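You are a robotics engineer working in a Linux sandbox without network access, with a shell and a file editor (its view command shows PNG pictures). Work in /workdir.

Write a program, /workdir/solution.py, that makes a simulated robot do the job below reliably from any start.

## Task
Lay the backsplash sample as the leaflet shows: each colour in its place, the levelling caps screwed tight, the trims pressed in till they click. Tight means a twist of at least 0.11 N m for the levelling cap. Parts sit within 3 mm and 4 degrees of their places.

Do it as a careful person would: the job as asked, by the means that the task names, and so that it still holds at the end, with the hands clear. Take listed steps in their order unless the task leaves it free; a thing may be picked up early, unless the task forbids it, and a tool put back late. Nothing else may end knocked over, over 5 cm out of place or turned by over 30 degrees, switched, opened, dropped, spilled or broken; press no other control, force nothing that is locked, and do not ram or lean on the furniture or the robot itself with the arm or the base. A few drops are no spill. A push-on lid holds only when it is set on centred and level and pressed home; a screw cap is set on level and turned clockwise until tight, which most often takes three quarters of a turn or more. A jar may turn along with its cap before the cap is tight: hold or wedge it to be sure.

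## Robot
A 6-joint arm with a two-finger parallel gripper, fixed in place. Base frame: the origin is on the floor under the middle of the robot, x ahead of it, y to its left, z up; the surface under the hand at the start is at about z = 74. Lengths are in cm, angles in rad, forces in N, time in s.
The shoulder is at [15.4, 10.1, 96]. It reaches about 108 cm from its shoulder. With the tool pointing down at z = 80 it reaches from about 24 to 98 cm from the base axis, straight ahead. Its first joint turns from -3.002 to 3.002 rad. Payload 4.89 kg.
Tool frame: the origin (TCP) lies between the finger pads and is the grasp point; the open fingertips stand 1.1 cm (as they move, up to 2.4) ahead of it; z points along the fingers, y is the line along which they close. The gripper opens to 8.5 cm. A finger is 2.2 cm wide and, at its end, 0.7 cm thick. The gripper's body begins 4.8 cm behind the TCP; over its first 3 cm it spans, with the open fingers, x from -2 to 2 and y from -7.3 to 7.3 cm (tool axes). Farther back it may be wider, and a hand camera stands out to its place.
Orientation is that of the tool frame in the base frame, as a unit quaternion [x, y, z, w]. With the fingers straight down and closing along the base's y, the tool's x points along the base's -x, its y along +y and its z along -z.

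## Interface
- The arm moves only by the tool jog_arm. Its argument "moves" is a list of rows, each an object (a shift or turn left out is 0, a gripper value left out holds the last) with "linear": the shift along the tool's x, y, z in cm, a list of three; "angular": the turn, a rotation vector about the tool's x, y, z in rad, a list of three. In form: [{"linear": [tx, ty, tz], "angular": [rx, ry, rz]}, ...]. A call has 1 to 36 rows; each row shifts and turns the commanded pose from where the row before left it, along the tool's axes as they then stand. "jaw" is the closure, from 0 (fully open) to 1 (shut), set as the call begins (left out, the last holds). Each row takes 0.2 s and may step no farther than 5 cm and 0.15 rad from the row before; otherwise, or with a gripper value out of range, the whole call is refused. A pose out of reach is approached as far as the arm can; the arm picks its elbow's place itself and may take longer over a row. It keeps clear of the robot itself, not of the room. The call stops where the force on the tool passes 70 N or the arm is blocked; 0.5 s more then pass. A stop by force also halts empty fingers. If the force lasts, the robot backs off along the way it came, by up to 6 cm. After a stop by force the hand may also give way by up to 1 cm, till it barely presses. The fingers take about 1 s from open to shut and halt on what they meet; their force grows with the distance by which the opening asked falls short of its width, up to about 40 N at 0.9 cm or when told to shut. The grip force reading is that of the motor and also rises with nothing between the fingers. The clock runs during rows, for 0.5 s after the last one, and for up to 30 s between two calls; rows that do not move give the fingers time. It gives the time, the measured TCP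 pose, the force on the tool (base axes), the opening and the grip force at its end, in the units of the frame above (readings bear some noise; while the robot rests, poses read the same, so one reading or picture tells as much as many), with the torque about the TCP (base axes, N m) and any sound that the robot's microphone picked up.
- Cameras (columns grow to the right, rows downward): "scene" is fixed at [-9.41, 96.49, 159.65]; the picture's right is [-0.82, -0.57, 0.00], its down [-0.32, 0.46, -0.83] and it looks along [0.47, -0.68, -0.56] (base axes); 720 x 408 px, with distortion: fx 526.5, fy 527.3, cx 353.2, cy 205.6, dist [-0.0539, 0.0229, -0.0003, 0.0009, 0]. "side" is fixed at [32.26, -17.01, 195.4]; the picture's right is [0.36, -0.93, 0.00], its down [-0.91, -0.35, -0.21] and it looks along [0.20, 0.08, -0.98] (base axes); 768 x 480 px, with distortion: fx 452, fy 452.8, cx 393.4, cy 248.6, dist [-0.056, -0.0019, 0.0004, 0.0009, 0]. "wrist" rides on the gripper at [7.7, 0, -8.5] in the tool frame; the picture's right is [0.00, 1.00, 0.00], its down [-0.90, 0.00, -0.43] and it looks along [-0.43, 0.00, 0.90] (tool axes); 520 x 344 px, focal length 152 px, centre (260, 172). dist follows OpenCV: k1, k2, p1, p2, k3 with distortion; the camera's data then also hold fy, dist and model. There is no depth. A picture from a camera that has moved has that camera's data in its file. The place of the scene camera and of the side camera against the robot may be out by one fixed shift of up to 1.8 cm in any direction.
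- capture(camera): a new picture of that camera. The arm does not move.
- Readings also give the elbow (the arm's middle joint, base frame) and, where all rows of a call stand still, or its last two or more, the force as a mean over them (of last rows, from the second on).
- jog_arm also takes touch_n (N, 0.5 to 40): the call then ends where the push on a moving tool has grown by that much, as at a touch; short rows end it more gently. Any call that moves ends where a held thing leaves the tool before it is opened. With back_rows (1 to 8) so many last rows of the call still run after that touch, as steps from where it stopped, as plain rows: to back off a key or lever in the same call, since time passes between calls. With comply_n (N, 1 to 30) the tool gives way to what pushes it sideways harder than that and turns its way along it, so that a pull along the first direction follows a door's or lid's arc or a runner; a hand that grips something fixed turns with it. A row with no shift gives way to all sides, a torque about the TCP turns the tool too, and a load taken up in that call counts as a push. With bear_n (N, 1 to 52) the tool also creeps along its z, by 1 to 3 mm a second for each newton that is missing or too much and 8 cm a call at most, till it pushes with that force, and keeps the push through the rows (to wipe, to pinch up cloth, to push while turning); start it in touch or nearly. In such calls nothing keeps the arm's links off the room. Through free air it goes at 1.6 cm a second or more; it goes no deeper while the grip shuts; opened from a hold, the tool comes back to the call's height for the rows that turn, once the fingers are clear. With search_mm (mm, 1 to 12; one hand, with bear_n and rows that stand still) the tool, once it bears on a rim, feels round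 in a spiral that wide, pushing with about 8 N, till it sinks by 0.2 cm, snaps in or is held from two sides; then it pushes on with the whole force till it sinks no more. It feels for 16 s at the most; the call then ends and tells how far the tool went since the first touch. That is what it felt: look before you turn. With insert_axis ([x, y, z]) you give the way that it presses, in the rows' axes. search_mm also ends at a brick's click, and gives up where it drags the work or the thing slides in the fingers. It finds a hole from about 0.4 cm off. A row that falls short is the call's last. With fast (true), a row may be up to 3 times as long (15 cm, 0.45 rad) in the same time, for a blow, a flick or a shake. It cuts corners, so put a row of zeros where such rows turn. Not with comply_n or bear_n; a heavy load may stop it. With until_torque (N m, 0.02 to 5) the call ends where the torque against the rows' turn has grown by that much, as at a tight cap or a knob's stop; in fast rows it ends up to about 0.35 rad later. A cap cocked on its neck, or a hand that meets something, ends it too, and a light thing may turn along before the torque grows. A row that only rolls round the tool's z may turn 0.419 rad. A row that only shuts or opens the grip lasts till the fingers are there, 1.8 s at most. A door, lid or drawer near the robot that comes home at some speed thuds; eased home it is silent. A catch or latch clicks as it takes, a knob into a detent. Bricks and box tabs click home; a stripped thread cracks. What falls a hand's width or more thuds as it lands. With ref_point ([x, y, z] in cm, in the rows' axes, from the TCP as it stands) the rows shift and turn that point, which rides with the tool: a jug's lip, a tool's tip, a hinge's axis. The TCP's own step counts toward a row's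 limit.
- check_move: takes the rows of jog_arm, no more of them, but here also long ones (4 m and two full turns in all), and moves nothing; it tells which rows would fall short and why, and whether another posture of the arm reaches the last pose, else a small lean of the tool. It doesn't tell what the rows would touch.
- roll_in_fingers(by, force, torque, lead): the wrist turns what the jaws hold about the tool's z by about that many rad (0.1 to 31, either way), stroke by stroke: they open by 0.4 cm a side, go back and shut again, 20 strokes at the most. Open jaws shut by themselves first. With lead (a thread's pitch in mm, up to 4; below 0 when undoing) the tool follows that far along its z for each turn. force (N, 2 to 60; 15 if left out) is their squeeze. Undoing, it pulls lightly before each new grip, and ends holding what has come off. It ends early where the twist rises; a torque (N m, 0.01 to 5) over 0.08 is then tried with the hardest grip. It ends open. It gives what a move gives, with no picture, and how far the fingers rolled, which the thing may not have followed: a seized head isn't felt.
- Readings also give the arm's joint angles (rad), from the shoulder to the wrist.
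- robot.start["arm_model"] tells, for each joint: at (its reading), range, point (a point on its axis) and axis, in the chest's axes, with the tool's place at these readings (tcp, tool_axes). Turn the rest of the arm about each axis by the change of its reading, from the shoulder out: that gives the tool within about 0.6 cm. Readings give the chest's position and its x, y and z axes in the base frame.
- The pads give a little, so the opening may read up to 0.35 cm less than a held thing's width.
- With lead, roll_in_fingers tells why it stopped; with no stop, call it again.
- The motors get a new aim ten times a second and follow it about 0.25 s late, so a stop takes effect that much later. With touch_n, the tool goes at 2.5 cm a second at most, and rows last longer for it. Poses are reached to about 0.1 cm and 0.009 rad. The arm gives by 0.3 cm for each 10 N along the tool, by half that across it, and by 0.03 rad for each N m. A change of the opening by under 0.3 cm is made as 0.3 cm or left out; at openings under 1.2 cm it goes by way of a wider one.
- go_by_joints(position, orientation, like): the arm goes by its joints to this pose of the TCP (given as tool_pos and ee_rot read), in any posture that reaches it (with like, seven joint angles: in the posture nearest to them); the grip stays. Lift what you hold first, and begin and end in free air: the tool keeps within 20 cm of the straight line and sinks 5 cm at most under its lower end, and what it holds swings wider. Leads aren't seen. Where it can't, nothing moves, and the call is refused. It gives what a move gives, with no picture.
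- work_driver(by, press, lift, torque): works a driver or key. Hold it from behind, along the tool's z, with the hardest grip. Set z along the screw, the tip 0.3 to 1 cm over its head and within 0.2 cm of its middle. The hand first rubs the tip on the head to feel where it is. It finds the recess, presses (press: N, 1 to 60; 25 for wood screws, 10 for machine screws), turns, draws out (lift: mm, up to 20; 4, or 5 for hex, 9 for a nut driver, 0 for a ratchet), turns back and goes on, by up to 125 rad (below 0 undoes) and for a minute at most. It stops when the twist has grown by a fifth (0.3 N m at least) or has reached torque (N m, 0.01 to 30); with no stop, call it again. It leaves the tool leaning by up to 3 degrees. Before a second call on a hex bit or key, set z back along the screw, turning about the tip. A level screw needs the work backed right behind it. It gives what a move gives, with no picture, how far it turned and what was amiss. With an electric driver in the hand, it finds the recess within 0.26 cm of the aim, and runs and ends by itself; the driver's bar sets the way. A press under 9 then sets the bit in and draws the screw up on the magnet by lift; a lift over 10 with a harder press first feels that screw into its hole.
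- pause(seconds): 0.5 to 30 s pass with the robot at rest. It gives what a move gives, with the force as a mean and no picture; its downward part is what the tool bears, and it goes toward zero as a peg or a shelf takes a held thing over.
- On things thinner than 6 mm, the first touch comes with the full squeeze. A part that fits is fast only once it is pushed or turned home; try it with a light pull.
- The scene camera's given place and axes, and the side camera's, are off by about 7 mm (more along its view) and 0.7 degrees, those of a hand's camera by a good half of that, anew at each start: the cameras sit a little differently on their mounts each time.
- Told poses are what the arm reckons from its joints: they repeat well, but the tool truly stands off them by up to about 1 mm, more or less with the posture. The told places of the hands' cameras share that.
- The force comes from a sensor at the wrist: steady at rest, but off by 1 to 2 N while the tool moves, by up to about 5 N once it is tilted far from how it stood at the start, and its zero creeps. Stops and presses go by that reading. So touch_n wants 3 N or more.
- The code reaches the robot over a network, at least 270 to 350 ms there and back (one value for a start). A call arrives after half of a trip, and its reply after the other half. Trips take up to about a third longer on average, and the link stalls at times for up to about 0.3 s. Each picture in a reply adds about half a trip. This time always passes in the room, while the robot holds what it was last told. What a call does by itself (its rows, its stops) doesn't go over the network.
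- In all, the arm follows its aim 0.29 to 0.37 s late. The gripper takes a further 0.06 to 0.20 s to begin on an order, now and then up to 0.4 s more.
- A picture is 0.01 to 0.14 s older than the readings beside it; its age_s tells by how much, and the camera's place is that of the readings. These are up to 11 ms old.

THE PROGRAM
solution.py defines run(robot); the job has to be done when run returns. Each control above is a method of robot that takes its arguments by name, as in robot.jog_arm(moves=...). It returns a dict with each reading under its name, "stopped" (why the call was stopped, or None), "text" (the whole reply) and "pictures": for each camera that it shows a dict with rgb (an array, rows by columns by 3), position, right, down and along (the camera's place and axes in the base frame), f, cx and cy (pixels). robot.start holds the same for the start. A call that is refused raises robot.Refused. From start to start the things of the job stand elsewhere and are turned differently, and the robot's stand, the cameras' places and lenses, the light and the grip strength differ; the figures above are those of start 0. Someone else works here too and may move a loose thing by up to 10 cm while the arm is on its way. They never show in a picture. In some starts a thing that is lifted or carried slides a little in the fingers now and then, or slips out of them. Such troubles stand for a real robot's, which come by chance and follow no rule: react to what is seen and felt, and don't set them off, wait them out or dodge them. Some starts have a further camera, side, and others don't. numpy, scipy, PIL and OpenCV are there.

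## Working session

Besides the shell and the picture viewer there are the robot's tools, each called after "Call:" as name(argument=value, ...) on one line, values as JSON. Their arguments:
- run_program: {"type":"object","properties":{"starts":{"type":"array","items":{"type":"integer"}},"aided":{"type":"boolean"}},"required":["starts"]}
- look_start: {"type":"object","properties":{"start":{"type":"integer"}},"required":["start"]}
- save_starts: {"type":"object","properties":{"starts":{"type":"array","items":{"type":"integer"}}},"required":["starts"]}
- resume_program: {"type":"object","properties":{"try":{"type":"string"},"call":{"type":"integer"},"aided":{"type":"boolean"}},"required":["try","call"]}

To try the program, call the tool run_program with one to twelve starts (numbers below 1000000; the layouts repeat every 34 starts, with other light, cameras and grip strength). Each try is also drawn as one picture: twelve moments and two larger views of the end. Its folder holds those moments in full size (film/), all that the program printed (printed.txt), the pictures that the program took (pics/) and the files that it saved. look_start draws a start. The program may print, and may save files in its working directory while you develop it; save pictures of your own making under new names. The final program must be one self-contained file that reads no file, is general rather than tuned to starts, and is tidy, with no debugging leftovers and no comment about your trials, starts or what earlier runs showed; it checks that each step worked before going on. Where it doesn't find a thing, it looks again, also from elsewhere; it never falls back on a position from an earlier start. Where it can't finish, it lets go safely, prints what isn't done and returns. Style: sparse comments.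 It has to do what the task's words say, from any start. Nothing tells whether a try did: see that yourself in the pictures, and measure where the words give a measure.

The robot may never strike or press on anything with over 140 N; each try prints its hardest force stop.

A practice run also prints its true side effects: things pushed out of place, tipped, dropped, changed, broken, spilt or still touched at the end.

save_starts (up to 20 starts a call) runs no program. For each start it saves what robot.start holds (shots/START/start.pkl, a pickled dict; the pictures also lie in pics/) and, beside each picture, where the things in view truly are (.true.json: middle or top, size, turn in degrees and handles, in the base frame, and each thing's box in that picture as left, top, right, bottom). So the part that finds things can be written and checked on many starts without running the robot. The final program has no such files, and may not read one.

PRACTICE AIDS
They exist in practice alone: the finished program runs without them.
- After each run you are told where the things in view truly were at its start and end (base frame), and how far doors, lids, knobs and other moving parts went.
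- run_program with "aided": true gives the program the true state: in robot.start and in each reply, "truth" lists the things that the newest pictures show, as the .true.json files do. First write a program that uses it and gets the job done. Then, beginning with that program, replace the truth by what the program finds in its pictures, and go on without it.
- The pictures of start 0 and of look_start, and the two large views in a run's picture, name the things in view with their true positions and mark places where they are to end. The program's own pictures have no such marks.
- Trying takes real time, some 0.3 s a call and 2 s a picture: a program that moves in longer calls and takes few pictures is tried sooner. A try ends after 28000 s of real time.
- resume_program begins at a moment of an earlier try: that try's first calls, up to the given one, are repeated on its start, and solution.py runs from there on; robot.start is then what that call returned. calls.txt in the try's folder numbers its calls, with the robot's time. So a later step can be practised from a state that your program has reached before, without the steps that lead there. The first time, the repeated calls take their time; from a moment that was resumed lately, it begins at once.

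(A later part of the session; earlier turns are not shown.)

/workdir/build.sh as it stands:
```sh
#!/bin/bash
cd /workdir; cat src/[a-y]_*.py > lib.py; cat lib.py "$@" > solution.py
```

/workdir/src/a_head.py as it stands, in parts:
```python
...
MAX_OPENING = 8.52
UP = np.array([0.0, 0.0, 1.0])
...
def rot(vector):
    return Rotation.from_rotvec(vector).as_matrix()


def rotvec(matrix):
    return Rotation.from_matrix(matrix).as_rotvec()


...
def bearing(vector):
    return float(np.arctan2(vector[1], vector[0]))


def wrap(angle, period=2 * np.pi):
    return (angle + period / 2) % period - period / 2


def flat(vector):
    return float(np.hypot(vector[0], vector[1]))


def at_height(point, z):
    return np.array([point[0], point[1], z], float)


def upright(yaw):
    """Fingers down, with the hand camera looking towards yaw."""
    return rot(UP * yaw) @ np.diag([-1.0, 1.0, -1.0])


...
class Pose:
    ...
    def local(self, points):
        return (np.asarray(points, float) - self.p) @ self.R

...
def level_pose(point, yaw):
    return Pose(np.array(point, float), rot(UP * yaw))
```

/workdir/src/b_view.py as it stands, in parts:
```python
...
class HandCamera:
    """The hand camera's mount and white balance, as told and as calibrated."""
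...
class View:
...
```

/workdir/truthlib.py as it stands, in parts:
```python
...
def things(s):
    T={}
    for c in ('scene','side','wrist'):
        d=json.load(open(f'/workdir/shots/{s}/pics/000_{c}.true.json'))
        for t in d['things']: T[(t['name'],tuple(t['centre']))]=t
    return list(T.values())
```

```bash
cd /workdir && cat src/b_view.py && cat xlib.py && cat show.py && cat truthlib.py && cat t1.py
```

```text
# ---------------------------------------------------------------- pictures

def camera_pose(picture):
    axes = np.array([picture["right"], picture["down"], picture["along"]], float).T
    return Pose(np.array(picture["position"], float), Rotation.from_matrix(axes).as_matrix())


def box_corners(low, high):
    return np.array([[x, y, z] for x in (low[0], high[0]) for y in (low[1], high[1]) for z in (low[2], high[2])])


class HandCamera:
    """The hand camera's mount and white balance, as told and as calibrated."""

    def __init__(self, start):
        chest = np.array(start["chest axes"], float).T
        axes = chest @ np.array(start["arm_model"]["tool_axes"], float).T
        tool = Pose(np.array(start["tool_pos"], float), Rotation.from_matrix(axes).as_matrix())
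        self.told_mount = tool.inverse() @ camera_pose(start["pictures"]["wrist"])
        self.correction = np.zeros(6)
        self.gains = np.ones(3, np.float32)


class View:
    def __init__(self, camera, picture, opening):
        self.camera, self.opening = camera, opening
        self.raw = np.asarray(picture["rgb"])
        self.told = camera_pose(picture)
        self.tool = self.told @ camera.told_mount.inverse()
        self.f, self.centre = picture["f"], np.array([picture["cx"], picture["cy"]], float)
        self.refresh()

    def refresh(self):
        self.eye = self.told.nudged(self.camera.correction)
        self.clear = self.beside_gripper()
        rgb = self.raw.astype(np.float32) * self.camera.gains
        self.rgb = rgb / np.float32(np.median(rgb[:len(rgb) * 3 // 5].mean(2)) + 1)

    def project(self, points, eye=None):
        q = (eye or self.eye).local(points)
        return self.f * q[..., :2] / np.maximum(q[..., 2:], 0.5) + self.centre

    def on_plane(self, pixels, z):
        pixels = np.asarray(pixels, float)
        rays = np.concatenate([(pixels - self.centre) / self.f, np.ones_like(pixels[..., :1])], -1) @ self.eye.R.T
        return self.eye.p + rays * ((z - self.eye.p[2]) / np.minimum(rays[..., 2:], -0.02))

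    def beside_gripper(self):
        half, tip = self.opening / 2, tip_ahead(self.opening)
        parts = [box_corners((-3.8, -3.8, -9), (3.8, 3.8, -6.4)), box_corners((-3.1, -1.6, -9), (3.1, 1.6, -4.7))]
        for side in (np.array([1, 1, 1]), np.array([1, -1, 1])):
            parts.append(side * box_corners((-1.1, half, tip - 4), (1.1, half + 1.2, tip)))
            joint = box_corners((-1.9, half, tip - 5.5), (1.9, half + 3.2, tip - 4.2))
            parts.append(side * np.vstack([joint, box_corners((-1.9, 0.5, -9.5), (1.9, 7, -8))]))
        covered = np.zeros(self.raw.shape[:2], np.uint8)
        for part in parts:
            outline = np.clip(self.project(self.tool(part)), -3000, 3000).round().astype(np.int32)
            cv2.fillConvexPoly(covered, cv2.convexHull(outline), 1)
        margin = 5 if self.camera.correction.any() else 21
        return 1 - cv2.dilate(covered, np.ones((margin, margin), np.uint8))

    def sample(self, pixels, image=None):
        pixels = np.asarray(pixels, np.float32)
        return cv2.remap(self.rgb if image is None else image, pixels[..., 0], pixels[..., 1],
                         cv2.INTER_CUBIC, borderMode=cv2.BORDER_REPLICATE)

    def shows(self, pixels):
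        pixels = np.asarray(pixels, np.float32)
        grid = pixels.reshape(len(pixels), -1, 2)
        return cv2.remap(self.clear, grid[..., 0], grid[..., 1], cv2.INTER_NEAREST).reshape(pixels.shape[:-1]) > 0

    def plan(self, frame, half_u, half_v, step):
        """The picture laid out on the u-v plane of a frame, and where that is valid."""
        u, v = np.meshgrid(np.arange(-half_u, half_u + step / 2, step), np.arange(-half_v, half_v + step / 2, step))
        points = frame(np.dstack([u, v, 0 * u]))
        pixels = self.project(points)
        return self.sample(pixels), self.shows(pixels) & (self.eye.local(points)[..., 2] > 1)


def outline_points(segments, spacing):
    """Points along 3-D segments, with the direction of each."""
    points, directions = [], []
    for a, b in np.asarray(segments, float):
        length = np.linalg.norm(b - a)
        count = max(2, int(length / spacing))
        points.append(a + np.outer((np.arange(count) + 0.5) / count, b - a))
        directions.append(np.tile((b - a) / length, (count, 1)))
    return np.vstack(points), np.vstack(directions)


def find_edges(view, points, directions, image, reach, least):
    """Where image falls most steeply across each model edge, going from its left to its right.

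    Returns the mask of edges found, their pixels and their normals.
    """
    pixels = view.project(points)
    along = view.project(points + 0.05 * directions) - pixels
    along /= np.linalg.norm(along, axis=1, keepdims=True) + 1e-9
    normal = np.c_[-along[:, 1], along[:, 0]]
    steps = np.arange(-reach - 1.5, reach + 1.51, 0.25)
    line = pixels[:, None] + steps[None, :, None] * normal[:, None]
    profile = np.mean([view.sample(line + k * along[:, None], image) for k in (-1.2, 0, 1.2)], axis=0)
    fall = -4 * gaussian_filter1d(profile, 2.0, axis=1, order=1, mode="nearest")
    peak = (fall[:, 1:-1] >= fall[:, :-2]) & (fall[:, 1:-1] > fall[:, 2:]) & (np.abs(steps[1:-1]) <= reach)
    score = peak * fall[:, 1:-1] * np.exp(-0.5 * (steps[1:-1] / reach) ** 2)
    best, rows = score.argmax(1) + 1, np.arange(len(points))
    before, top, after = fall[rows, best - 1], fall[rows, best], fall[rows, best + 1]
    offset = steps[best] + 0.125 * (before - after) / np.minimum(before - 2 * top + after, -1e-9)
    found = pixels + offset[:, None] * normal
    good = peak[rows, best - 1] & (top > least) & view.shows(found - 2 * normal) & view.shows(found + 2 * normal)
    return good, found, normal


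def solve(residuals, start, spread, centre=None):
    """Robust least squares with a Gaussian prior of the given spread."""
    centre = np.zeros(len(start)) if centre is None else centre

    def cost(x):
        r = residuals(x) / 0.35
        return np.r_[0.35 * r * np.sqrt(np.log1p(r * r + 1e-12) / (r * r + 1e-12)), (x - centre) / spread]
    return least_squares(cost, start, x_scale=spread, max_nfev=25).x


# ---------------------------------------------------------------- the board

def board_outline(inner=True):
    """The top edges of the board, each with the grey surface on its left."""
    a, b, c, d = FACE_U, FACE_V, FACE_U + GROOVE, FACE_V + GROOVE
    edges = [((c, d), (c, -b)), ((-c, d), (c, d)), ((-c, -b), (-c, d)),
             ((EDGE_U, FRONT_V), (EDGE_U, BACK_V)), ((EDGE_U, BACK_V), (-EDGE_U, BACK_V)),
             ((-EDGE_U, BACK_V), (-EDGE_U, FRONT_V)), ((-EDGE_U, FRONT_V), (EDGE_U, FRONT_V))]
    if inner:
        edges += [((a, -b), (a, b)), ((a, b), (-a, b)), ((-a, b), (-a, -b))]
    return outline_points([[(*p, 0), (*q, 0)] for p, q in edges], 0.8)


def greyness(view):
    """High on the board's grey, low on both the groove's wood and its dark walls."""
    return view.rgb.mean(2) - 1.1 * (view.rgb[..., 0] - view.rgb[..., 2])


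def spot_board(view, z, near=None):
    """Matches a drawing of the board against the picture. Returns (score, pose)."""
    step = 0.5
    u, v = np.meshgrid(np.arange(-20, 20.1, step), np.arange(-12.5, 12.6, step))
    drawing = np.full(u.shape, 0.4, np.float32)
    drawing[(abs(u) < EDGE_U) & (v > FRONT_V) & (v < BACK_V)] = 0
    drawing[(abs(u) < FACE_U + GROOVE) & (v > -FACE_V) & (v < FACE_V + GROOVE)] = 0.9
    drawing[(abs(u) < FACE_U) & (v < FACE_V) & (v > FRONT_V)] = 0
    drawing = cv2.GaussianBlur(drawing, (0, 0), 0.8)
    if near is None:
        middle, half, yaws = view.on_plane(view.centre, z), 70, np.radians(np.arange(0, 360, 4))
    else:
        middle, half, yaws = near.p, 26, near.yaw + np.radians(np.arange(-5, 5.1, 0.5))
    best = (-1.0, None)
    for yaw in yaws:
        frame = level_pose(middle, yaw)
        rgb, valid = view.plan(frame, half, half, step)
        if valid.sum() < drawing.size / 2:
            continue
        warmth = np.log(np.maximum(rgb[..., 0], 0.1) / np.maximum(rgb[..., 2], 0.1))
        usual = np.median(warmth[valid])
        warmth = np.where(valid, np.clip(warmth, usual - 0.35, usual + 0.45), usual).astype(np.float32)
        warmth += np.float32(0.01) * (np.indices(warmth.shape).sum(0) % 2).astype(np.float32)
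        _, score, _, corner = cv2.minMaxLoc(cv2.matchTemplate(warmth, drawing, cv2.TM_CCOEFF_NORMED))
        if score > best[0]:
            best = (score, level_pose(frame([corner[0] * step - half + 20, corner[1] * step - half + 12.5, 0]), yaw))
    return best


def balance_white(view, board):
    rgb, valid = view.plan(board, 14, 7, 0.5)
    grey = np.median(rgb[valid], axis=0)
    view.camera.gains *= (grey.mean() / grey).astype(np.float32)


def calibrate(views, board, height_spread):
    """Fits the board's pose and the camera's mount together. Returns (board, share of edges that agree)."""
    camera = views[0].camera
    points, directions = board_outline()
    centre = np.r_[board.p, board.yaw, np.zeros(6)]
    x = np.r_[board.p, board.yaw, camera.correction]
    spread = np.array([2, 2, height_spread, 0.1, 0.6, 0.6, 0.8, 0.01, 0.01, 0.01])
    images = [greyness(view) for view in views]
    agree = 0.0
    for tolerance in (1.1, 0.7, 0.4, 0.25, 0.2):
        board = level_pose(x[:3], x[3])
        matches, in_view = [], 0
        for view, image in zip(views, images):
            view.eye = view.told.nudged(x[4:])
            reach = max(1.5, tolerance * view.f / np.linalg.norm(view.eye.p - board.p))
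            matches.append(find_edges(view, board(points), directions @ board.R.T, image, reach, 0.03))
            in_view += view.shows(view.project(board(points))).sum()

        def residuals(y):
            world = level_pose(y[:3], y[3])(points)
            return np.concatenate([((view.project(world[good], view.told.nudged(y[4:])) - found[good])
                                    * normal[good]).sum(1) for view, (good, found, normal) in zip(views, matches)])
        x = solve(residuals, x, spread, centre)
        agree = (np.abs(residuals(x)) < 0.6).sum() / max(in_view, 1)
    camera.correction = x[4:]
    for view in views:
        view.refresh()
    return level_pose(x[:3], x[3]), agree

import numpy as np, pickle, cv2
from scipy.spatial.transform import Rotation as Rot
def down(yaw, lean=0.0, lean_dir=None):
    """tool down; yaw = heading in which the hand camera looks"""
    R = Rot.from_euler('z', yaw).as_matrix() @ np.diag([-1., 1., -1.])
    if lean:
        d = yaw if lean_dir is None else lean_dir
        R = Rot.from_rotvec(lean*np.array([np.sin(d), -np.cos(d), 0])).as_matrix() @ R
    return R
class X:
    def __init__(s, robot):
        s.r = robot; s.take(robot.start); s.log = []
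    def take(s, d):
        s.d = d; s.p = np.array(d['tool_pos'], float); s.R = Rot.from_quat(d['ee_rot']).as_matrix()
    def rows(s, p, R, step=4.5):
        p = np.array(p, float)
        rv = Rot.from_matrix(s.R.T @ R).as_rotvec()
        n = int(max(1, np.ceil(np.linalg.norm(p-s.p)/step), np.ceil(np.linalg.norm(rv)/0.14)))
        out = []
        for i in range(n):
            Ri = s.R @ Rot.from_rotvec(rv*i/n).as_matrix()
            out.append({'linear': (Ri.T @ (p-s.p)/n).tolist(), 'angular': (rv/n).tolist()})
        return out
    def go(s, p, R=None, step=4.5, say=True, **k):
        R = s.R if R is None else R
        rows = s.rows(p, R, step)
        while rows:
            d = s.r.jog_arm(moves=rows[:36], **k); rows = rows[36:]
            s.take(d)
            if d['stopped']: break
        if say: s.say('go', np.round(s.p-p, 2), np.round(Rot.from_matrix(R.T@s.R).as_rotvec(), 3))
        return d
    def say(s, *a):
        d = s.d
        print(*a, 't', d['time'], 'p', d['tool_pos'], 'F', d['contact_force'], 'T', d['ft_torque'], 'op', d['opening'], d['finger_force'], 'stop', d['stopped'], list(d.get('pictures', {})), {k: d[k] for k in d if 'sound' in k})
    def jaw(s, j, n=1):
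        d = s.r.jog_arm(moves=[{}]*n if False else [{'linear': [0, 0, 0]}]*n, jaw=j); s.take(d); s.say('jaw'); return d
    def snap(s, name, cam='wrist'):
        d = s.r.capture(camera=cam)
        pic = dict(d['pictures'][cam]); pic['tool_pos'] = s.d['tool_pos']; pic['ee_rot'] = s.d['ee_rot']; pic['truth'] = d.get('truth'); pic['opening'] = s.d['opening']
        pickle.dump(pic, open(name+'.pkl', 'wb'))
        return d
    def still(s, n=2, say=True, **k):
        d = s.r.jog_arm(moves=[{'linear': [0, 0, 0]}]*n, **k); s.take(d)
        if say: s.say('still')
        return d
    def exact(s, p, R=None, **k):
        R = s.R if R is None else R
        s.go(p, R, say=False, **k); s.still(2, say=False)
        s.say('exact', np.round(s.p-p, 2), np.round(Rot.from_matrix(R.T@s.R).as_rotvec(), 3))
    def touch(s, dz, n=4, step=0.1):
        p0 = s.p.copy()
        d = s.go(s.p-[0, 0, dz], step=step, touch_n=n); s.still(3); return d
import sys,pickle,cv2,numpy as np
d=sys.argv[1]; k=float(sys.argv[2]); cols=int(sys.argv[3]); names=sys.argv[4:]
ims=[]
for n in names:
    crop=None
    if ':' in n: n,c=n.split(':'); crop=list(map(int,c.split(',')))
    im=pickle.load(open(f'{d}/{n}.pkl','rb'))['rgb'][:,:,::-1]
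    if crop: im=im[crop[1]:crop[3],crop[0]:crop[2]]
    im=cv2.resize(np.ascontiguousarray(im),None,fx=k,fy=k,interpolation=cv2.INTER_CUBIC)
    cv2.putText(im,n,(5,20),0,0.6,(0,255,255),1); ims.append(im)
h=max(i.shape[0] for i in ims); w=max(i.shape[1] for i in ims)
ims=[np.pad(i,((0,h-i.shape[0]),(0,w-i.shape[1]),(0,0))) for i in ims]
while len(ims)%cols: ims.append(ims[0]*0)
cv2.imwrite('/workdir/v/s.png',np.vstack([np.hstack(ims[i:i+cols]) for i in range(0,len(ims),cols)]))
import json,numpy as np
def things(s):
    T={}
    for c in ('scene','side','wrist'):
        d=json.load(open(f'/workdir/shots/{s}/pics/000_{c}.true.json'))
        for t in d['things']: T[(t['name'],tuple(t['centre']))]=t
    return list(T.values())
from lib import *
import pickle,time
def L(d,n): return pickle.load(open(f'{d}/{n}.pkl','rb'))
def start(s): return pickle.load(open(f'shots/{s}/start.pkl','rb'))
if __name__=='__main__':
    ims=[]
    for s in [2, 3, 4, 11, 14, 15, 16, 21, 23, 25, 28, 30]:
        cam=HandCamera(start(s)); o=[]
        for n in ('s0','s1'):
            v=View(cam,L(f'runs/006_start{s}',n),8.52); t=time.time(); sc,b=spot_board(v,76.); o.append('%.2f %s %.0f'%(sc,b.p[:2].round(1),np.degrees(b.yaw)))
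            if n=='s0':
                im=v.raw.copy()
                for p in v.project(b(board_outline()[0][::3])): cv2.circle(im,tuple(np.clip(p,-999,999).round().astype(int).tolist()),0,(255,0,0),-1)
                e=cv2.morphologyEx(v.clear,cv2.MORPH_GRADIENT,np.ones((2,2)));im[e>0]=(0,255,0); ims.append(im[:280])
        print(s,o,round(time.time()-t,1),cam.told_mount.p.round(2))
    cv2.imwrite('v/s.png',np.vstack([np.hstack(ims[i:i+3]) for i in range(0,12,3)])[:,:,::-1])
    cam=HandCamera(start(1)); V=[View(cam,L('runs/004_start1','b%d'%i),8.52) for i in range(17)]
    sc,b=spot_board(V[0],76.); print(sc,b.p,b.yaw); sc,b=spot_board(V[0],76.,b); print(sc,b.p,b.yaw); balance_white(V[0],b); print(cam.gains)
    for v in V: v.refresh()
    for sub in ([0],[0,4,12],[0,4,12,5,13,2],[0,4,12,5,13,2,6,14],range(17)):
        t=time.time(); b,a=calibrate([V[i] for i in sub],level_pose(at_height(b.p,76),b.yaw),0.5); print(b.p.round(3),round(b.yaw,4),cam.correction.round(4),round(a,2),round(time.time()-t,1))
```

View /workdir/start0/pics/000_scene.png

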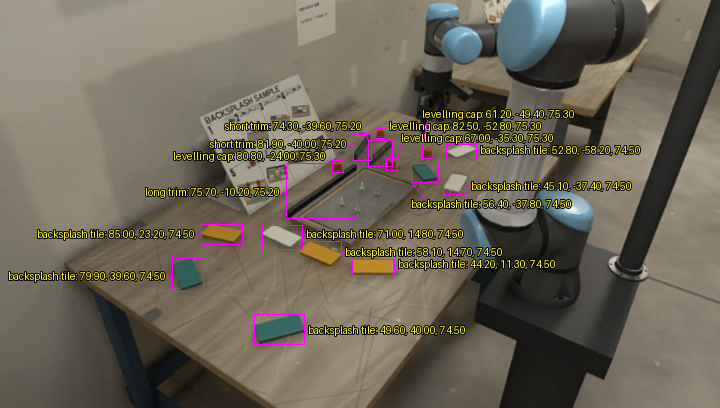

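```bash
cd /workdir && python3 show.py runs/003_start1 1.5 2 a3 a8 a9 a10 && cat e3.py | head -60; python3 - <<'E'
from truthlib import *
for t in things(1): print(t)
E
```

```text
def run(robot):
    x = X(robot)
    x.go([50, 10, 85], down(0)); x.still()
    st = dict(p=x.p.copy(), R=x.R.copy())
    def step(name, dp=(0,0,0), dr=(0,0,0), n=1, **k):
        dp = np.array(dp, float); dr = np.array(dr, float); rows = []
        for i in range(n):
            rows.append({'linear': (st['R'].T@dp/n).tolist(), 'angular': (st['R'].T@dr/n).tolist()})
            st['R'] = Rot.from_rotvec(dr/n).as_matrix()@st['R']
        st['p'] = st['p']+dp
        d = robot.jog_arm(moves=rows+[{'linear':[0,0,0]}]*2, **k); x.take(d)
        print(name, dp, dr, 'meas', x.p, 'err', np.round(x.p-st['p'], 2), np.round(Rot.from_matrix(x.R@st['R'].T).as_rotvec(), 3))
    for i in range(8): step('s', (0.02, 0, 0))
    for i in range(8): step('s', (-0.02, 0, 0))
    for i in range(4): step('m', (0.2, 0, 0))
    for i in range(4): step('m', (-0.2, 0, 0))
    for i in range(3):
        step('L', (3, 0, 0)); step('L', (-3, 0, 0))
    for i in range(3):
        step('Z', (0, 0, 3)); step('Z', (0, 0, -3))
    for i in range(3):
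        step('Zs', (0, 0, 1), n=5); step('Zs', (0, 0, -1), n=5)
    for i in range(3):
        step('Zt', (0, 0, 1), n=5, touch_n=5); step('Zt', (0, 0, -1), n=5, touch_n=5)
    for i in range(8): step('r', dr=(0, 0, 0.002))
    for i in range(6): step('r', dr=(0, 0, -0.002))
    for i in range(2):
        step('R', dr=(0, 0, 0.1)); step('R', dr=(0, 0, -0.1))
{'name': 'backsplash tile', 'centre': [54.5, 50.3, 74.5], 'size': [10.0, 5.0, 1.0], 'yaw': 168.0, 'tilt': 0, 'foot_top_z': [74.0, 75.0], 'box': [331, 95, 370, 142]}
{'name': 'backsplash tile', 'centre': [66.0, 34.2, 74.5], 'size': [10.0, 5.0, 1.0], 'yaw': 171.0, 'tilt': 0, 'foot_top_z': [74.0, 75.0], 'box': [268, 144, 293, 181]}
{'name': 'backsplash tile', 'centre': [88.5, 51.0, 74.5], 'size': [10.0, 5.0, 1.0], 'yaw': -13.0, 'tilt': 0, 'foot_top_z': [74.0, 75.0], 'box': [313, 225, 324, 237]}
{'name': 'backsplash tile', 'centre': [41.9, -35.4, 74.5], 'size': [10.0, 5.0, 1.0], 'yaw': -127.0, 'tilt': 0, 'foot_top_z': [74.0, 75.0]}
{'name': 'backsplash tile', 'centre': [72.9, 45.9, 74.5], 'size': [10.0, 5.0, 1.0], 'yaw': 59.0, 'tilt': 0, 'foot_top_z': [74.0, 75.0], 'box': [300, 171, 337, 196]}
{'name': 'backsplash tile', 'centre': [47.1, 33.0, 74.5], 'size': [10.0, 5.0, 1.0], 'yaw': 87.0, 'tilt': 0, 'foot_top_z': [74.0, 75.0], 'box': [256, 69, 304, 98]}
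{'name': 'backsplash tile', 'centre': [59.0, 61.9, 74.5], 'size': [10.0, 5.0, 1.0], 'yaw': 149.0, 'tilt': 0, 'foot_top_z': [74.0, 75.0], 'box': [368, 115, 415, 159]}
{'name': 'backsplash tile', 'centre': [42.0, -10.0, 74.5], 'size': [10.0, 5.0, 1.0], 'yaw': 5.0, 'tilt': 0, 'foot_top_z': [74.0, 75.0], 'box': [44, 22, 99, 85]}
{'name': 'backsplash tile', 'centre': [73.7, -44.1, 74.5], 'size': [10.0, 5.0, 1.0], 'yaw': 162.0, 'tilt': 0, 'foot_top_z': [74.0, 75.0], 'box': [0, 170, 32, 203]}
{'name': 'levelling cap', 'centre': [76.0, -16.4, 75.3], 'size': [3.6, 3.6, 2.7], 'yaw': -15.0, 'tilt': 0, 'foot_top_z': [74.0, 76.7], 'box': [101, 188, 119, 201]}
{'name': 'levelling cap', 'centre': [52.3, -28.1, 75.3], 'size': [3.6, 3.6, 2.7], 'yaw': 127.0, 'tilt': 0, 'foot_top_z': [74.0, 76.7], 'box': [1, 101, 33, 117]}
{'name': 'levelling cap', 'centre': [82.4, -7.8, 75.3], 'size': [3.6, 3.6, 2.7], 'yaw': 141.0, 'tilt': 0, 'foot_top_z': [74.0, 76.7], 'box': [138, 205, 153, 218]}
{'name': 'levelling cap', 'centre': [53.7, -20.7, 75.3], 'size': [3.6, 3.6, 2.7], 'yaw': 22.0, 'tilt': 0, 'foot_top_z': [74.0, 76.7], 'box': [37, 108, 66, 123]}
{'name': 'long trim', 'centre': [77.5, 11.1, 75.2], 'size': [34.0, 1.4, 2.5], 'yaw': -90.0, 'tilt': 0, 'foot_top_z': [74.0, 76.5], 'box': [143, 195, 258, 204]}
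{'name': 'short trim', 'centre': [69.0, -30.8, 74.7], 'size': [1.4, 16.0, 2.5], 'yaw': 89.0, 'tilt': 90, 'foot_top_z': [74.0, 75.4], 'box': [26, 145, 71, 198]}
{'name': 'short trim', 'centre': [89.8, -26.4, 74.7], 'size': [1.4, 16.0, 2.5], 'yaw': 35.0, 'tilt': 90, 'foot_top_z': [74.0, 75.4], 'box': [82, 214, 117, 240]}
```

View /workdir/v/s.png

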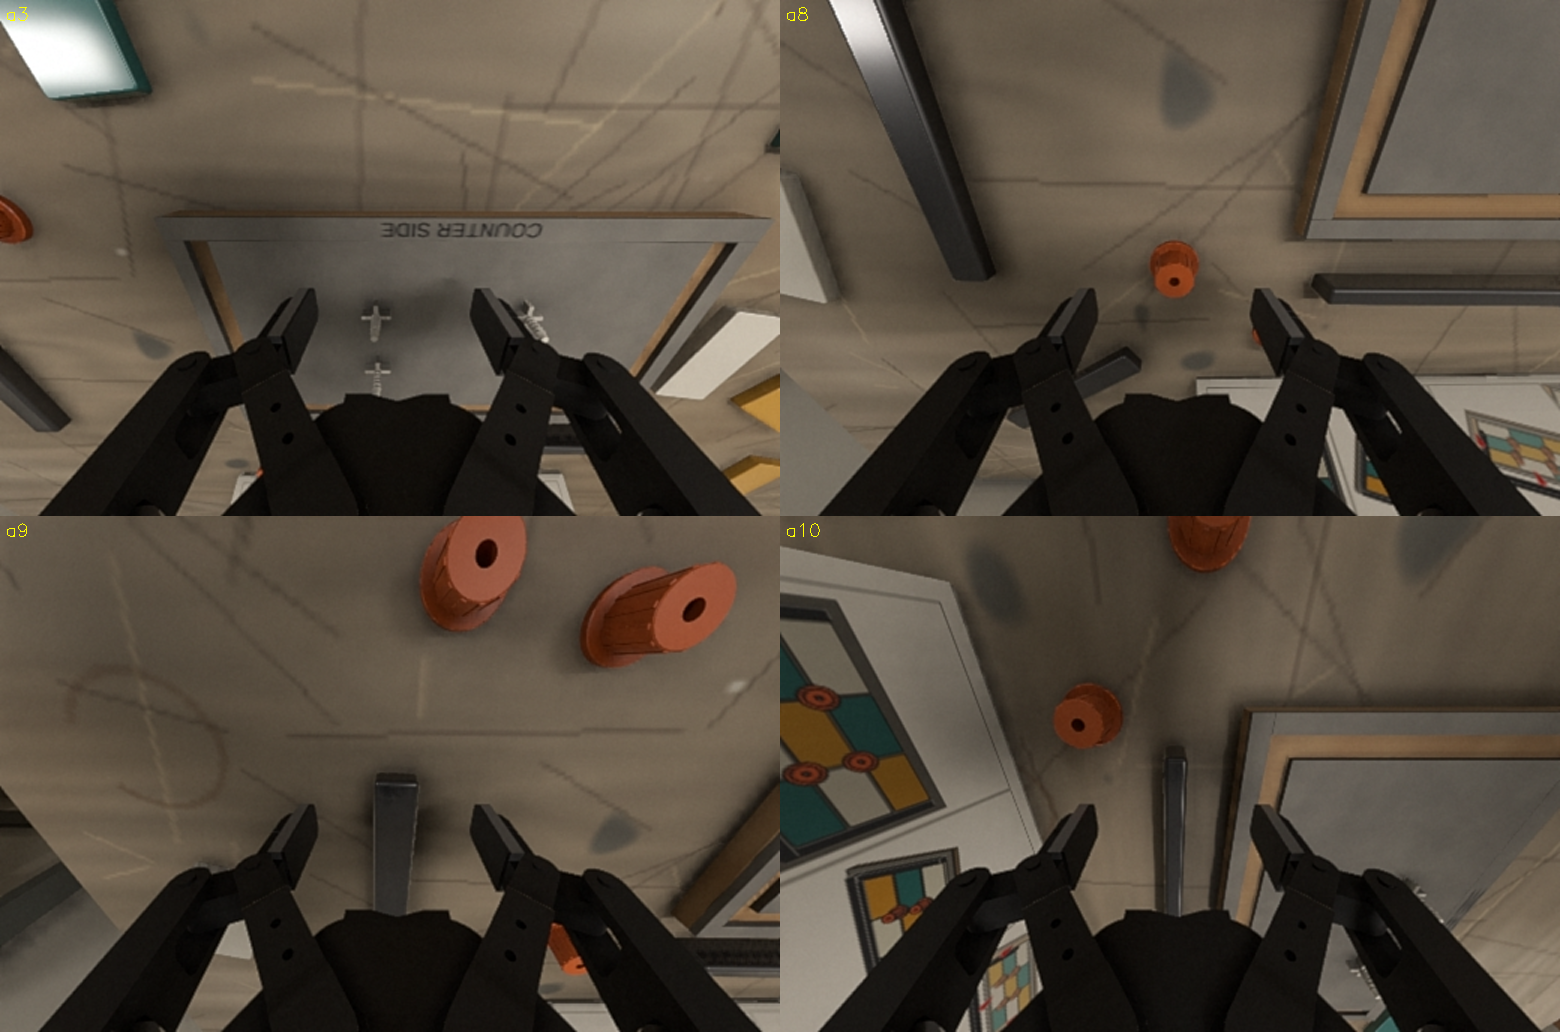

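```bash
cd /workdir && cat > src/c_arm.py <<'E'


# ---------------------------------------------------------------- the arm

STILL = {"linear": [0.0, 0.0, 0.0]}
PIVOT = np.array([6.0, 0.0, 0.0])


def radius(point):
    return flat(point - PIVOT)


def azimuth(point):
    return bearing(point - PIVOT)


def natural_yaw(point):
    """The yaw at which the wrist is in the middle of its range."""
    return azimuth(point) - np.arcsin(min(12.7 / radius(point), 1.0))


def tool_yaw(pose):
    """The yaw of a tool pose, counted on from the middle of the wrist's range."""
    m = pose.R @ upright(0).T
    middle = natural_yaw(pose([0, 0, -24]))
    return middle + wrap(np.arctan2(m[1, 0] - m[0, 1], m[0, 0] + m[1, 1]) - middle)


class Arm:
    """Keeps track of the commanded pose (goal) beside the measured one (pose)."""

    def __init__(self, robot):
        self.robot = robot
        self.camera = HandCamera(robot.start)
        self.read(robot.start)
        self.goal = self.pose

    def read(self, reply):
        self.reply, self.stopped = reply, reply.get("stopped")
        self.pose = Pose(np.array(reply["tool_pos"], float), Rotation.from_quat(reply["ee_rot"]).as_matrix())
        self.force, self.torque = np.array(reply["contact_force"], float), np.array(reply["ft_torque"], float)
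        self.opening = float(reply["opening"])

    def waypoints(self, targets, step, turn):
        poses = [self.goal]
        for target in targets:
            a = poses[-1]
            spin = rot(UP * (tool_yaw(target) - tool_yaw(a)))
            rest = rotvec(target.R @ (spin @ a.R).T)
            angle = abs(tool_yaw(target) - tool_yaw(a)) + np.linalg.norm(rest)
            count = int(np.ceil(max(np.linalg.norm(target.p - a.p) / step, angle / turn, 1e-6)))
            for k in np.arange(1, count + 1) / count:
                R = rot(k * rest) @ rot(UP * k * (tool_yaw(target) - tool_yaw(a))) @ a.R
                poses.append(Pose(a.p + k * (target.p - a.p), R))
        return poses

    def move(self, *targets, step=4.0, turn=0.14, settle=2, **options):
        """Goes through the poses. Returns why it was stopped, or None."""
        poses = self.waypoints(targets, step, turn)
        poses += [poses[-1]] * settle
        for first in range(0, len(poses) - 1, 36):
            part = poses[first:first + 37]
            rows = [{"linear": a.local(b.p).tolist(), "angular": rotvec(a.R.T @ b.R).tolist()}
                    for a, b in zip(part, part[1:])]
            self.read(self.robot.jog_arm(moves=rows, **options))
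            self.goal = part[-1]
            if self.stopped:
                self.goal = self.nearest_on(part)
                return self.stopped
        if settle >= 2 and np.linalg.norm(self.force) < 4:
            self.resync()
        return None

    def nearest_on(self, poses):
        fine = [Pose(a.p + k * (b.p - a.p), a.R @ rot(k * rotvec(a.R.T @ b.R)))
                for a, b in zip(poses, poses[1:]) for k in np.linspace(0, 1, 11)]
        best = min(fine, key=lambda q: np.linalg.norm(q.p - self.pose.p) + 10 * np.linalg.norm(q.R - self.pose.R))
        return best if np.linalg.norm(best.p - self.pose.p) < 0.6 else self.pose

    def resync(self):
        """Drops whatever lies between goal and pose beyond the arm's own scatter."""
        shift, twist = self.pose.p - self.goal.p, rotvec(self.pose.R @ self.goal.R.T)
        self.goal = Pose(self.pose.p - np.clip(shift, -0.06, 0.06), rot(-np.clip(twist, -0.005, 0.005)) @ self.pose.R)

    def shift(self, vector, **options):
        return self.move(Pose(self.goal.p + vector, self.goal.R), **options)

    def wait(self, rows=3, **options):
        self.read(self.robot.jog_arm(moves=[STILL] * rows, **options))

    def grip(self, opening):
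        self.wait(1, jaw=float(np.clip(1 - opening / MAX_OPENING, 0, 1)))

    def look(self):
        return View(self.camera, self.robot.capture(camera="wrist")["pictures"]["wrist"], self.opening)
E
cat > dev.py <<'E'


# ======== dev hooks
import pickle as _pk, time as _time
_LOG = open('log.txt', 'w')
_STATE = {'n': 0, 'calls': 0, 'job': None}
def dbg(*a):
    print(*a, file=_LOG); _LOG.flush()
def _r(x, k=2): return np.round(x, k).tolist()
_read = Arm.read
def _read2(self, reply):
    _read(self, reply)
    import inspect
    names = [f.function for f in inspect.stack(0)[1:7] if f.function not in ('run', '<module>', 'move', 'wait', 'shift', '_call')]
    snd = {k: reply[k] for k in reply if 'sound' in k or 'heard' in k}
    dbg('  c%d t%.0f' % (_STATE['calls'], reply['time']), '<'.join(names[:2]), 'p', _r(self.pose.p), 'y%.3f' % tool_yaw(self.pose), 'F', _r(self.force, 1), 'T', _r(self.torque), 'op %.2f/%.0f' % (self.opening, reply['finger_force']), (self.stopped or '')[:60], snd or '')
    _STATE['calls'] += 1
Arm.read = _read2
_look = Arm.look
def _look2(self, name=None):
    d = self.robot.capture(camera='wrist'); pic = dict(d['pictures']['wrist'])
    job = _STATE['job']; board = getattr(job, 'board', None)
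    pic.update(opening=self.opening, truth=d.get('truth'), correction=self.camera.correction.copy(), gains=self.camera.gains.copy(), mount=(self.camera.told_mount.p, self.camera.told_mount.R), board=None if board is None else (board.p, board.R))
    import inspect
    pic['who'] = [f.function for f in inspect.stack(0)[1:5]]
    _pk.dump(pic, open('%s.pkl' % (name or 'p%d' % _STATE['n']), 'wb'))
    dbg('  c%d PIC' % _STATE['calls'], name or 'p%d' % _STATE['n'], '<'.join(pic['who'][:2])); _STATE['calls'] += 1
    _STATE['n'] += 1; _STATE['truth'] = d.get('truth')
    return View(self.camera, d['pictures']['wrist'], self.opening)
Arm.look = _look2
def truth(arm, cam='side'):
    _STATE['calls'] += 1
    t = arm.robot.capture(camera=cam).get('truth')
    return t['things'] if isinstance(t, dict) else t
def near_truth(arm, name, p, cam='side'):
    T = [t for t in truth(arm, cam) if name in t['name']]
    t = min(T, key=lambda t: flat(np.array(t['centre'])[:2] - np.array(p)[:2]))
    return t
E
cat > x1.py <<'E'
BOARD = level_pose([62.56, 9.91, 76.0], -1.5695)
def trav(arm, p, yaw, z=84):
    g = arm.goal
    arm.move(Pose(at_height(g.p, max(z, g.p[2])), g.R), Pose(at_height(p, max(z, p[2])), upright(yaw)), Pose(np.array(p, float), upright(yaw)))
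def pick_tile(arm, c, yaw, tag):
    yaw = wrap(yaw, np.pi)
    arm.grip(8.52)
    trav(arm, [c[0], c[1], 83], yaw); arm.look(tag+'a')
    arm.grip(6.8)
    arm.move(Pose(at_height(c, 74+2.11+0.15), upright(yaw)), step=2); arm.look(tag+'b')
    arm.grip(0); arm.wait(); arm.look(tag+'c')
    arm.shift(UP*5); arm.look(tag+'d')
def probe(arm, d, n=4, dist=0.6):
    p0 = arm.goal
    arm.shift(np.array(d)*dist, step=0.05, touch_n=n); arm.wait(); dbg('probe', _r(d), 'local', _r(BOARD.local(arm.pose.p)), 'F', _r(arm.force@BOARD.R, 1))
    arm.move(p0)
def run(robot):
    arm = Arm(robot); U, V = BOARD.R[:, 0], BOARD.R[:, 1]
    pick_tile(arm, [42, -10], np.radians(5), 't1')
    yaw = BOARD.yaw
    trav(arm, BOARD([0, 0, 2.26+3.2]), yaw); arm.look('t1e')
    arm.move(Pose(BOARD([0, 0, 2.26+1.1]), upright(yaw)), step=1); arm.look('t1f')
    arm.shift(-UP*1.4, step=0.1, touch_n=3); arm.wait(); dbg('down', _r(BOARD.local(arm.pose.p)))
    dbg(arm.reply['text'])
    if BOARD.local(arm.pose.p)[2] > 2.6:
        arm.wait(4, bear_n=10, search_mm=3); dbg(arm.reply['text']); arm.goal = arm.pose
    arm.shift(UP*0.15); arm.look('t1g')
    for d in (U, -U, V, -V): probe(arm, d)
    arm.shift(-UP*0.4, step=0.1, touch_n=3)
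    arm.grip(5.8); arm.wait(); arm.shift(UP*5); arm.grip(8.52); arm.look('t1h')
    dbg(near_truth(arm, 'tile', BOARD.p))
    # second tile: deliberately off, to read the torque
    pick_tile(arm, [47.1, 33.0], np.radians(87), 't2')
    trav(arm, BOARD([0, 6.0, 2.26+3.2]), yaw); arm.look('t2e')
    for du in (0.2, -0.2, 0.1, -0.1, 0):
        arm.move(Pose(BOARD([du, 6.0, 2.26+1.2]), upright(yaw)), step=1); f0, t0 = arm.force, arm.torque
        arm.shift(-UP*1.5, step=0.1, touch_n=3); t1 = arm.torque - t0; f1 = arm.force - f0; arm.wait()
        dbg('down', du, _r(BOARD.local(arm.pose.p)), 'dF', _r(f1@BOARD.R, 1), 'dT', _r(t1@BOARD.R, 3), 'dF', _r((arm.force-f0)@BOARD.R, 1), 'dT', _r((arm.torque-t0)@BOARD.R, 3))
        if du: arm.shift(UP*0.5, step=1)
    arm.look('t2f')
    arm.grip(5.4); arm.wait(); arm.look('t2g'); arm.shift(UP*3); dbg(near_truth(arm, 'tile', BOARD([0, 6, 0])))
    arm.grip(0)
    arm.move(Pose(BOARD([0, 9.6, 2.4+2]), upright(yaw)), Pose(BOARD([0, 9.6, 2.4+0.2]), upright(yaw)))
    arm.shift(-V*1.5, step=0.1, touch_n=4); arm.wait(); dbg('pushed', _r(BOARD.local(arm.pose.p)))
    arm.shift(V*0.5); arm.shift(UP*6); arm.grip(8.52); arm.look('t2h'); dbg(near_truth(arm, 'tile', BOARD([0, 6, 0])))
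    # groove depth and the tile top by touch
    arm.grip(0)
    for q in ([0, 0, 1.0], [0, -5, 0], [16.32, 0, 0]):
        y = yaw if q[0] == 0 else yaw + np.pi/2
        trav(arm, BOARD(np.array(q)+[0, 0, 2.39+0.6]), y)
        arm.shift(-UP*2.2, step=0.1, touch_n=3); arm.wait(); dbg('touch', q, _r(BOARD.local(arm.pose.p)-[0, 0, 2.39]))
    arm.shift(UP*8)
E
./build.sh dev.py x1.py && python3 -c "import solution" && rm -f log.txt
```

```text
(no output)
```

Call:
run_program(starts=[1], aided=true)

```text
start 1: the program ran to its end; ended at 173 s after 97 calls; force stops 0; side effects: none; picture: runs/007_start1/film.png
truly, at the start (base frame, cm): backsplash tile middle [54.5, 50.3, 74.5], turned 168.0 degrees; backsplash tile middle [66.0, 34.2, 74.5], turned 171.0 degrees; backsplash tile middle [88.5, 51.0, 74.5], turned -13.0 degrees; backsplash tile middle [41.9, -35.4, 74.5], turned -127.0 degrees; backsplash tile middle [72.9, 45.9, 74.5], turned 59.0 degrees; backsplash tile middle [47.1, 33.0, 74.5], turned 87.0 degrees; backsplash tile middle [59.0, 61.9, 74.5], turned 149.0 degrees; backsplash tile middle [42.0, -10.0, 74.5], turned 5.0 degrees; backsplash tile middle [73.7, -44.1, 74.5], turned 162.0 degrees; levelling cap middle [76.0, -16.4, 75.3], turned -15.0 degrees; levelling cap middle [52.3, -28.1, 75.3], turned 127.0 degrees; levelling cap middle [82.4, -7.8, 75.3], turned 141.0 degrees; levelling cap middle [53.7, -20.7, 75.3], turned 22.0 degrees; long trim middle [77.5, 11.1, 75.2], turned -90.0 degrees; short trim middle [69.0, -30.8, 74.7], turned 89.0 degrees; short trim middle [89.8, -26.4, 74.7], turned 35.0 degrees
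truly, at the end (base frame, cm): backsplash tile middle [54.5, 50.3, 74.5], turned 168.0 degrees; backsplash tile middle [66.0, 34.2, 74.5], turned 171.0 degrees; backsplash tile middle [88.5, 51.0, 74.5], turned -13.0 degrees; backsplash tile middle [41.9, -35.4, 74.5], turned -127.0 degrees; backsplash tile middle [72.9, 45.9, 74.5], turned 59.0 degrees; backsplash tile middle [67.9, 10.0, 76.5], turned -90.0 degrees; backsplash tile middle [59.0, 61.9, 74.5], turned 149.0 degrees; backsplash tile middle [62.6, 10.0, 76.5], turned -90.0 degrees; backsplash tile middle [73.7, -44.1, 74.5], turned 162.0 degrees; levelling cap middle [76.0, -16.4, 75.3], turned -15.0 degrees; levelling cap middle [52.3, -28.1, 75.3], turned 127.0 degrees; levelling cap middle [82.4, -7.8, 75.3], turned 141.0 degrees; levelling cap middle [53.7, -20.7, 75.3], turned 22.0 degrees; long trim middle [77.5, 11.1, 75.2], turned -90.0 degrees; short trim middle [69.0, -30.8, 74.7], turned 89.0 degrees; short trim middle [89.8, -26.4, 74.7], turned 35.0 degrees
```

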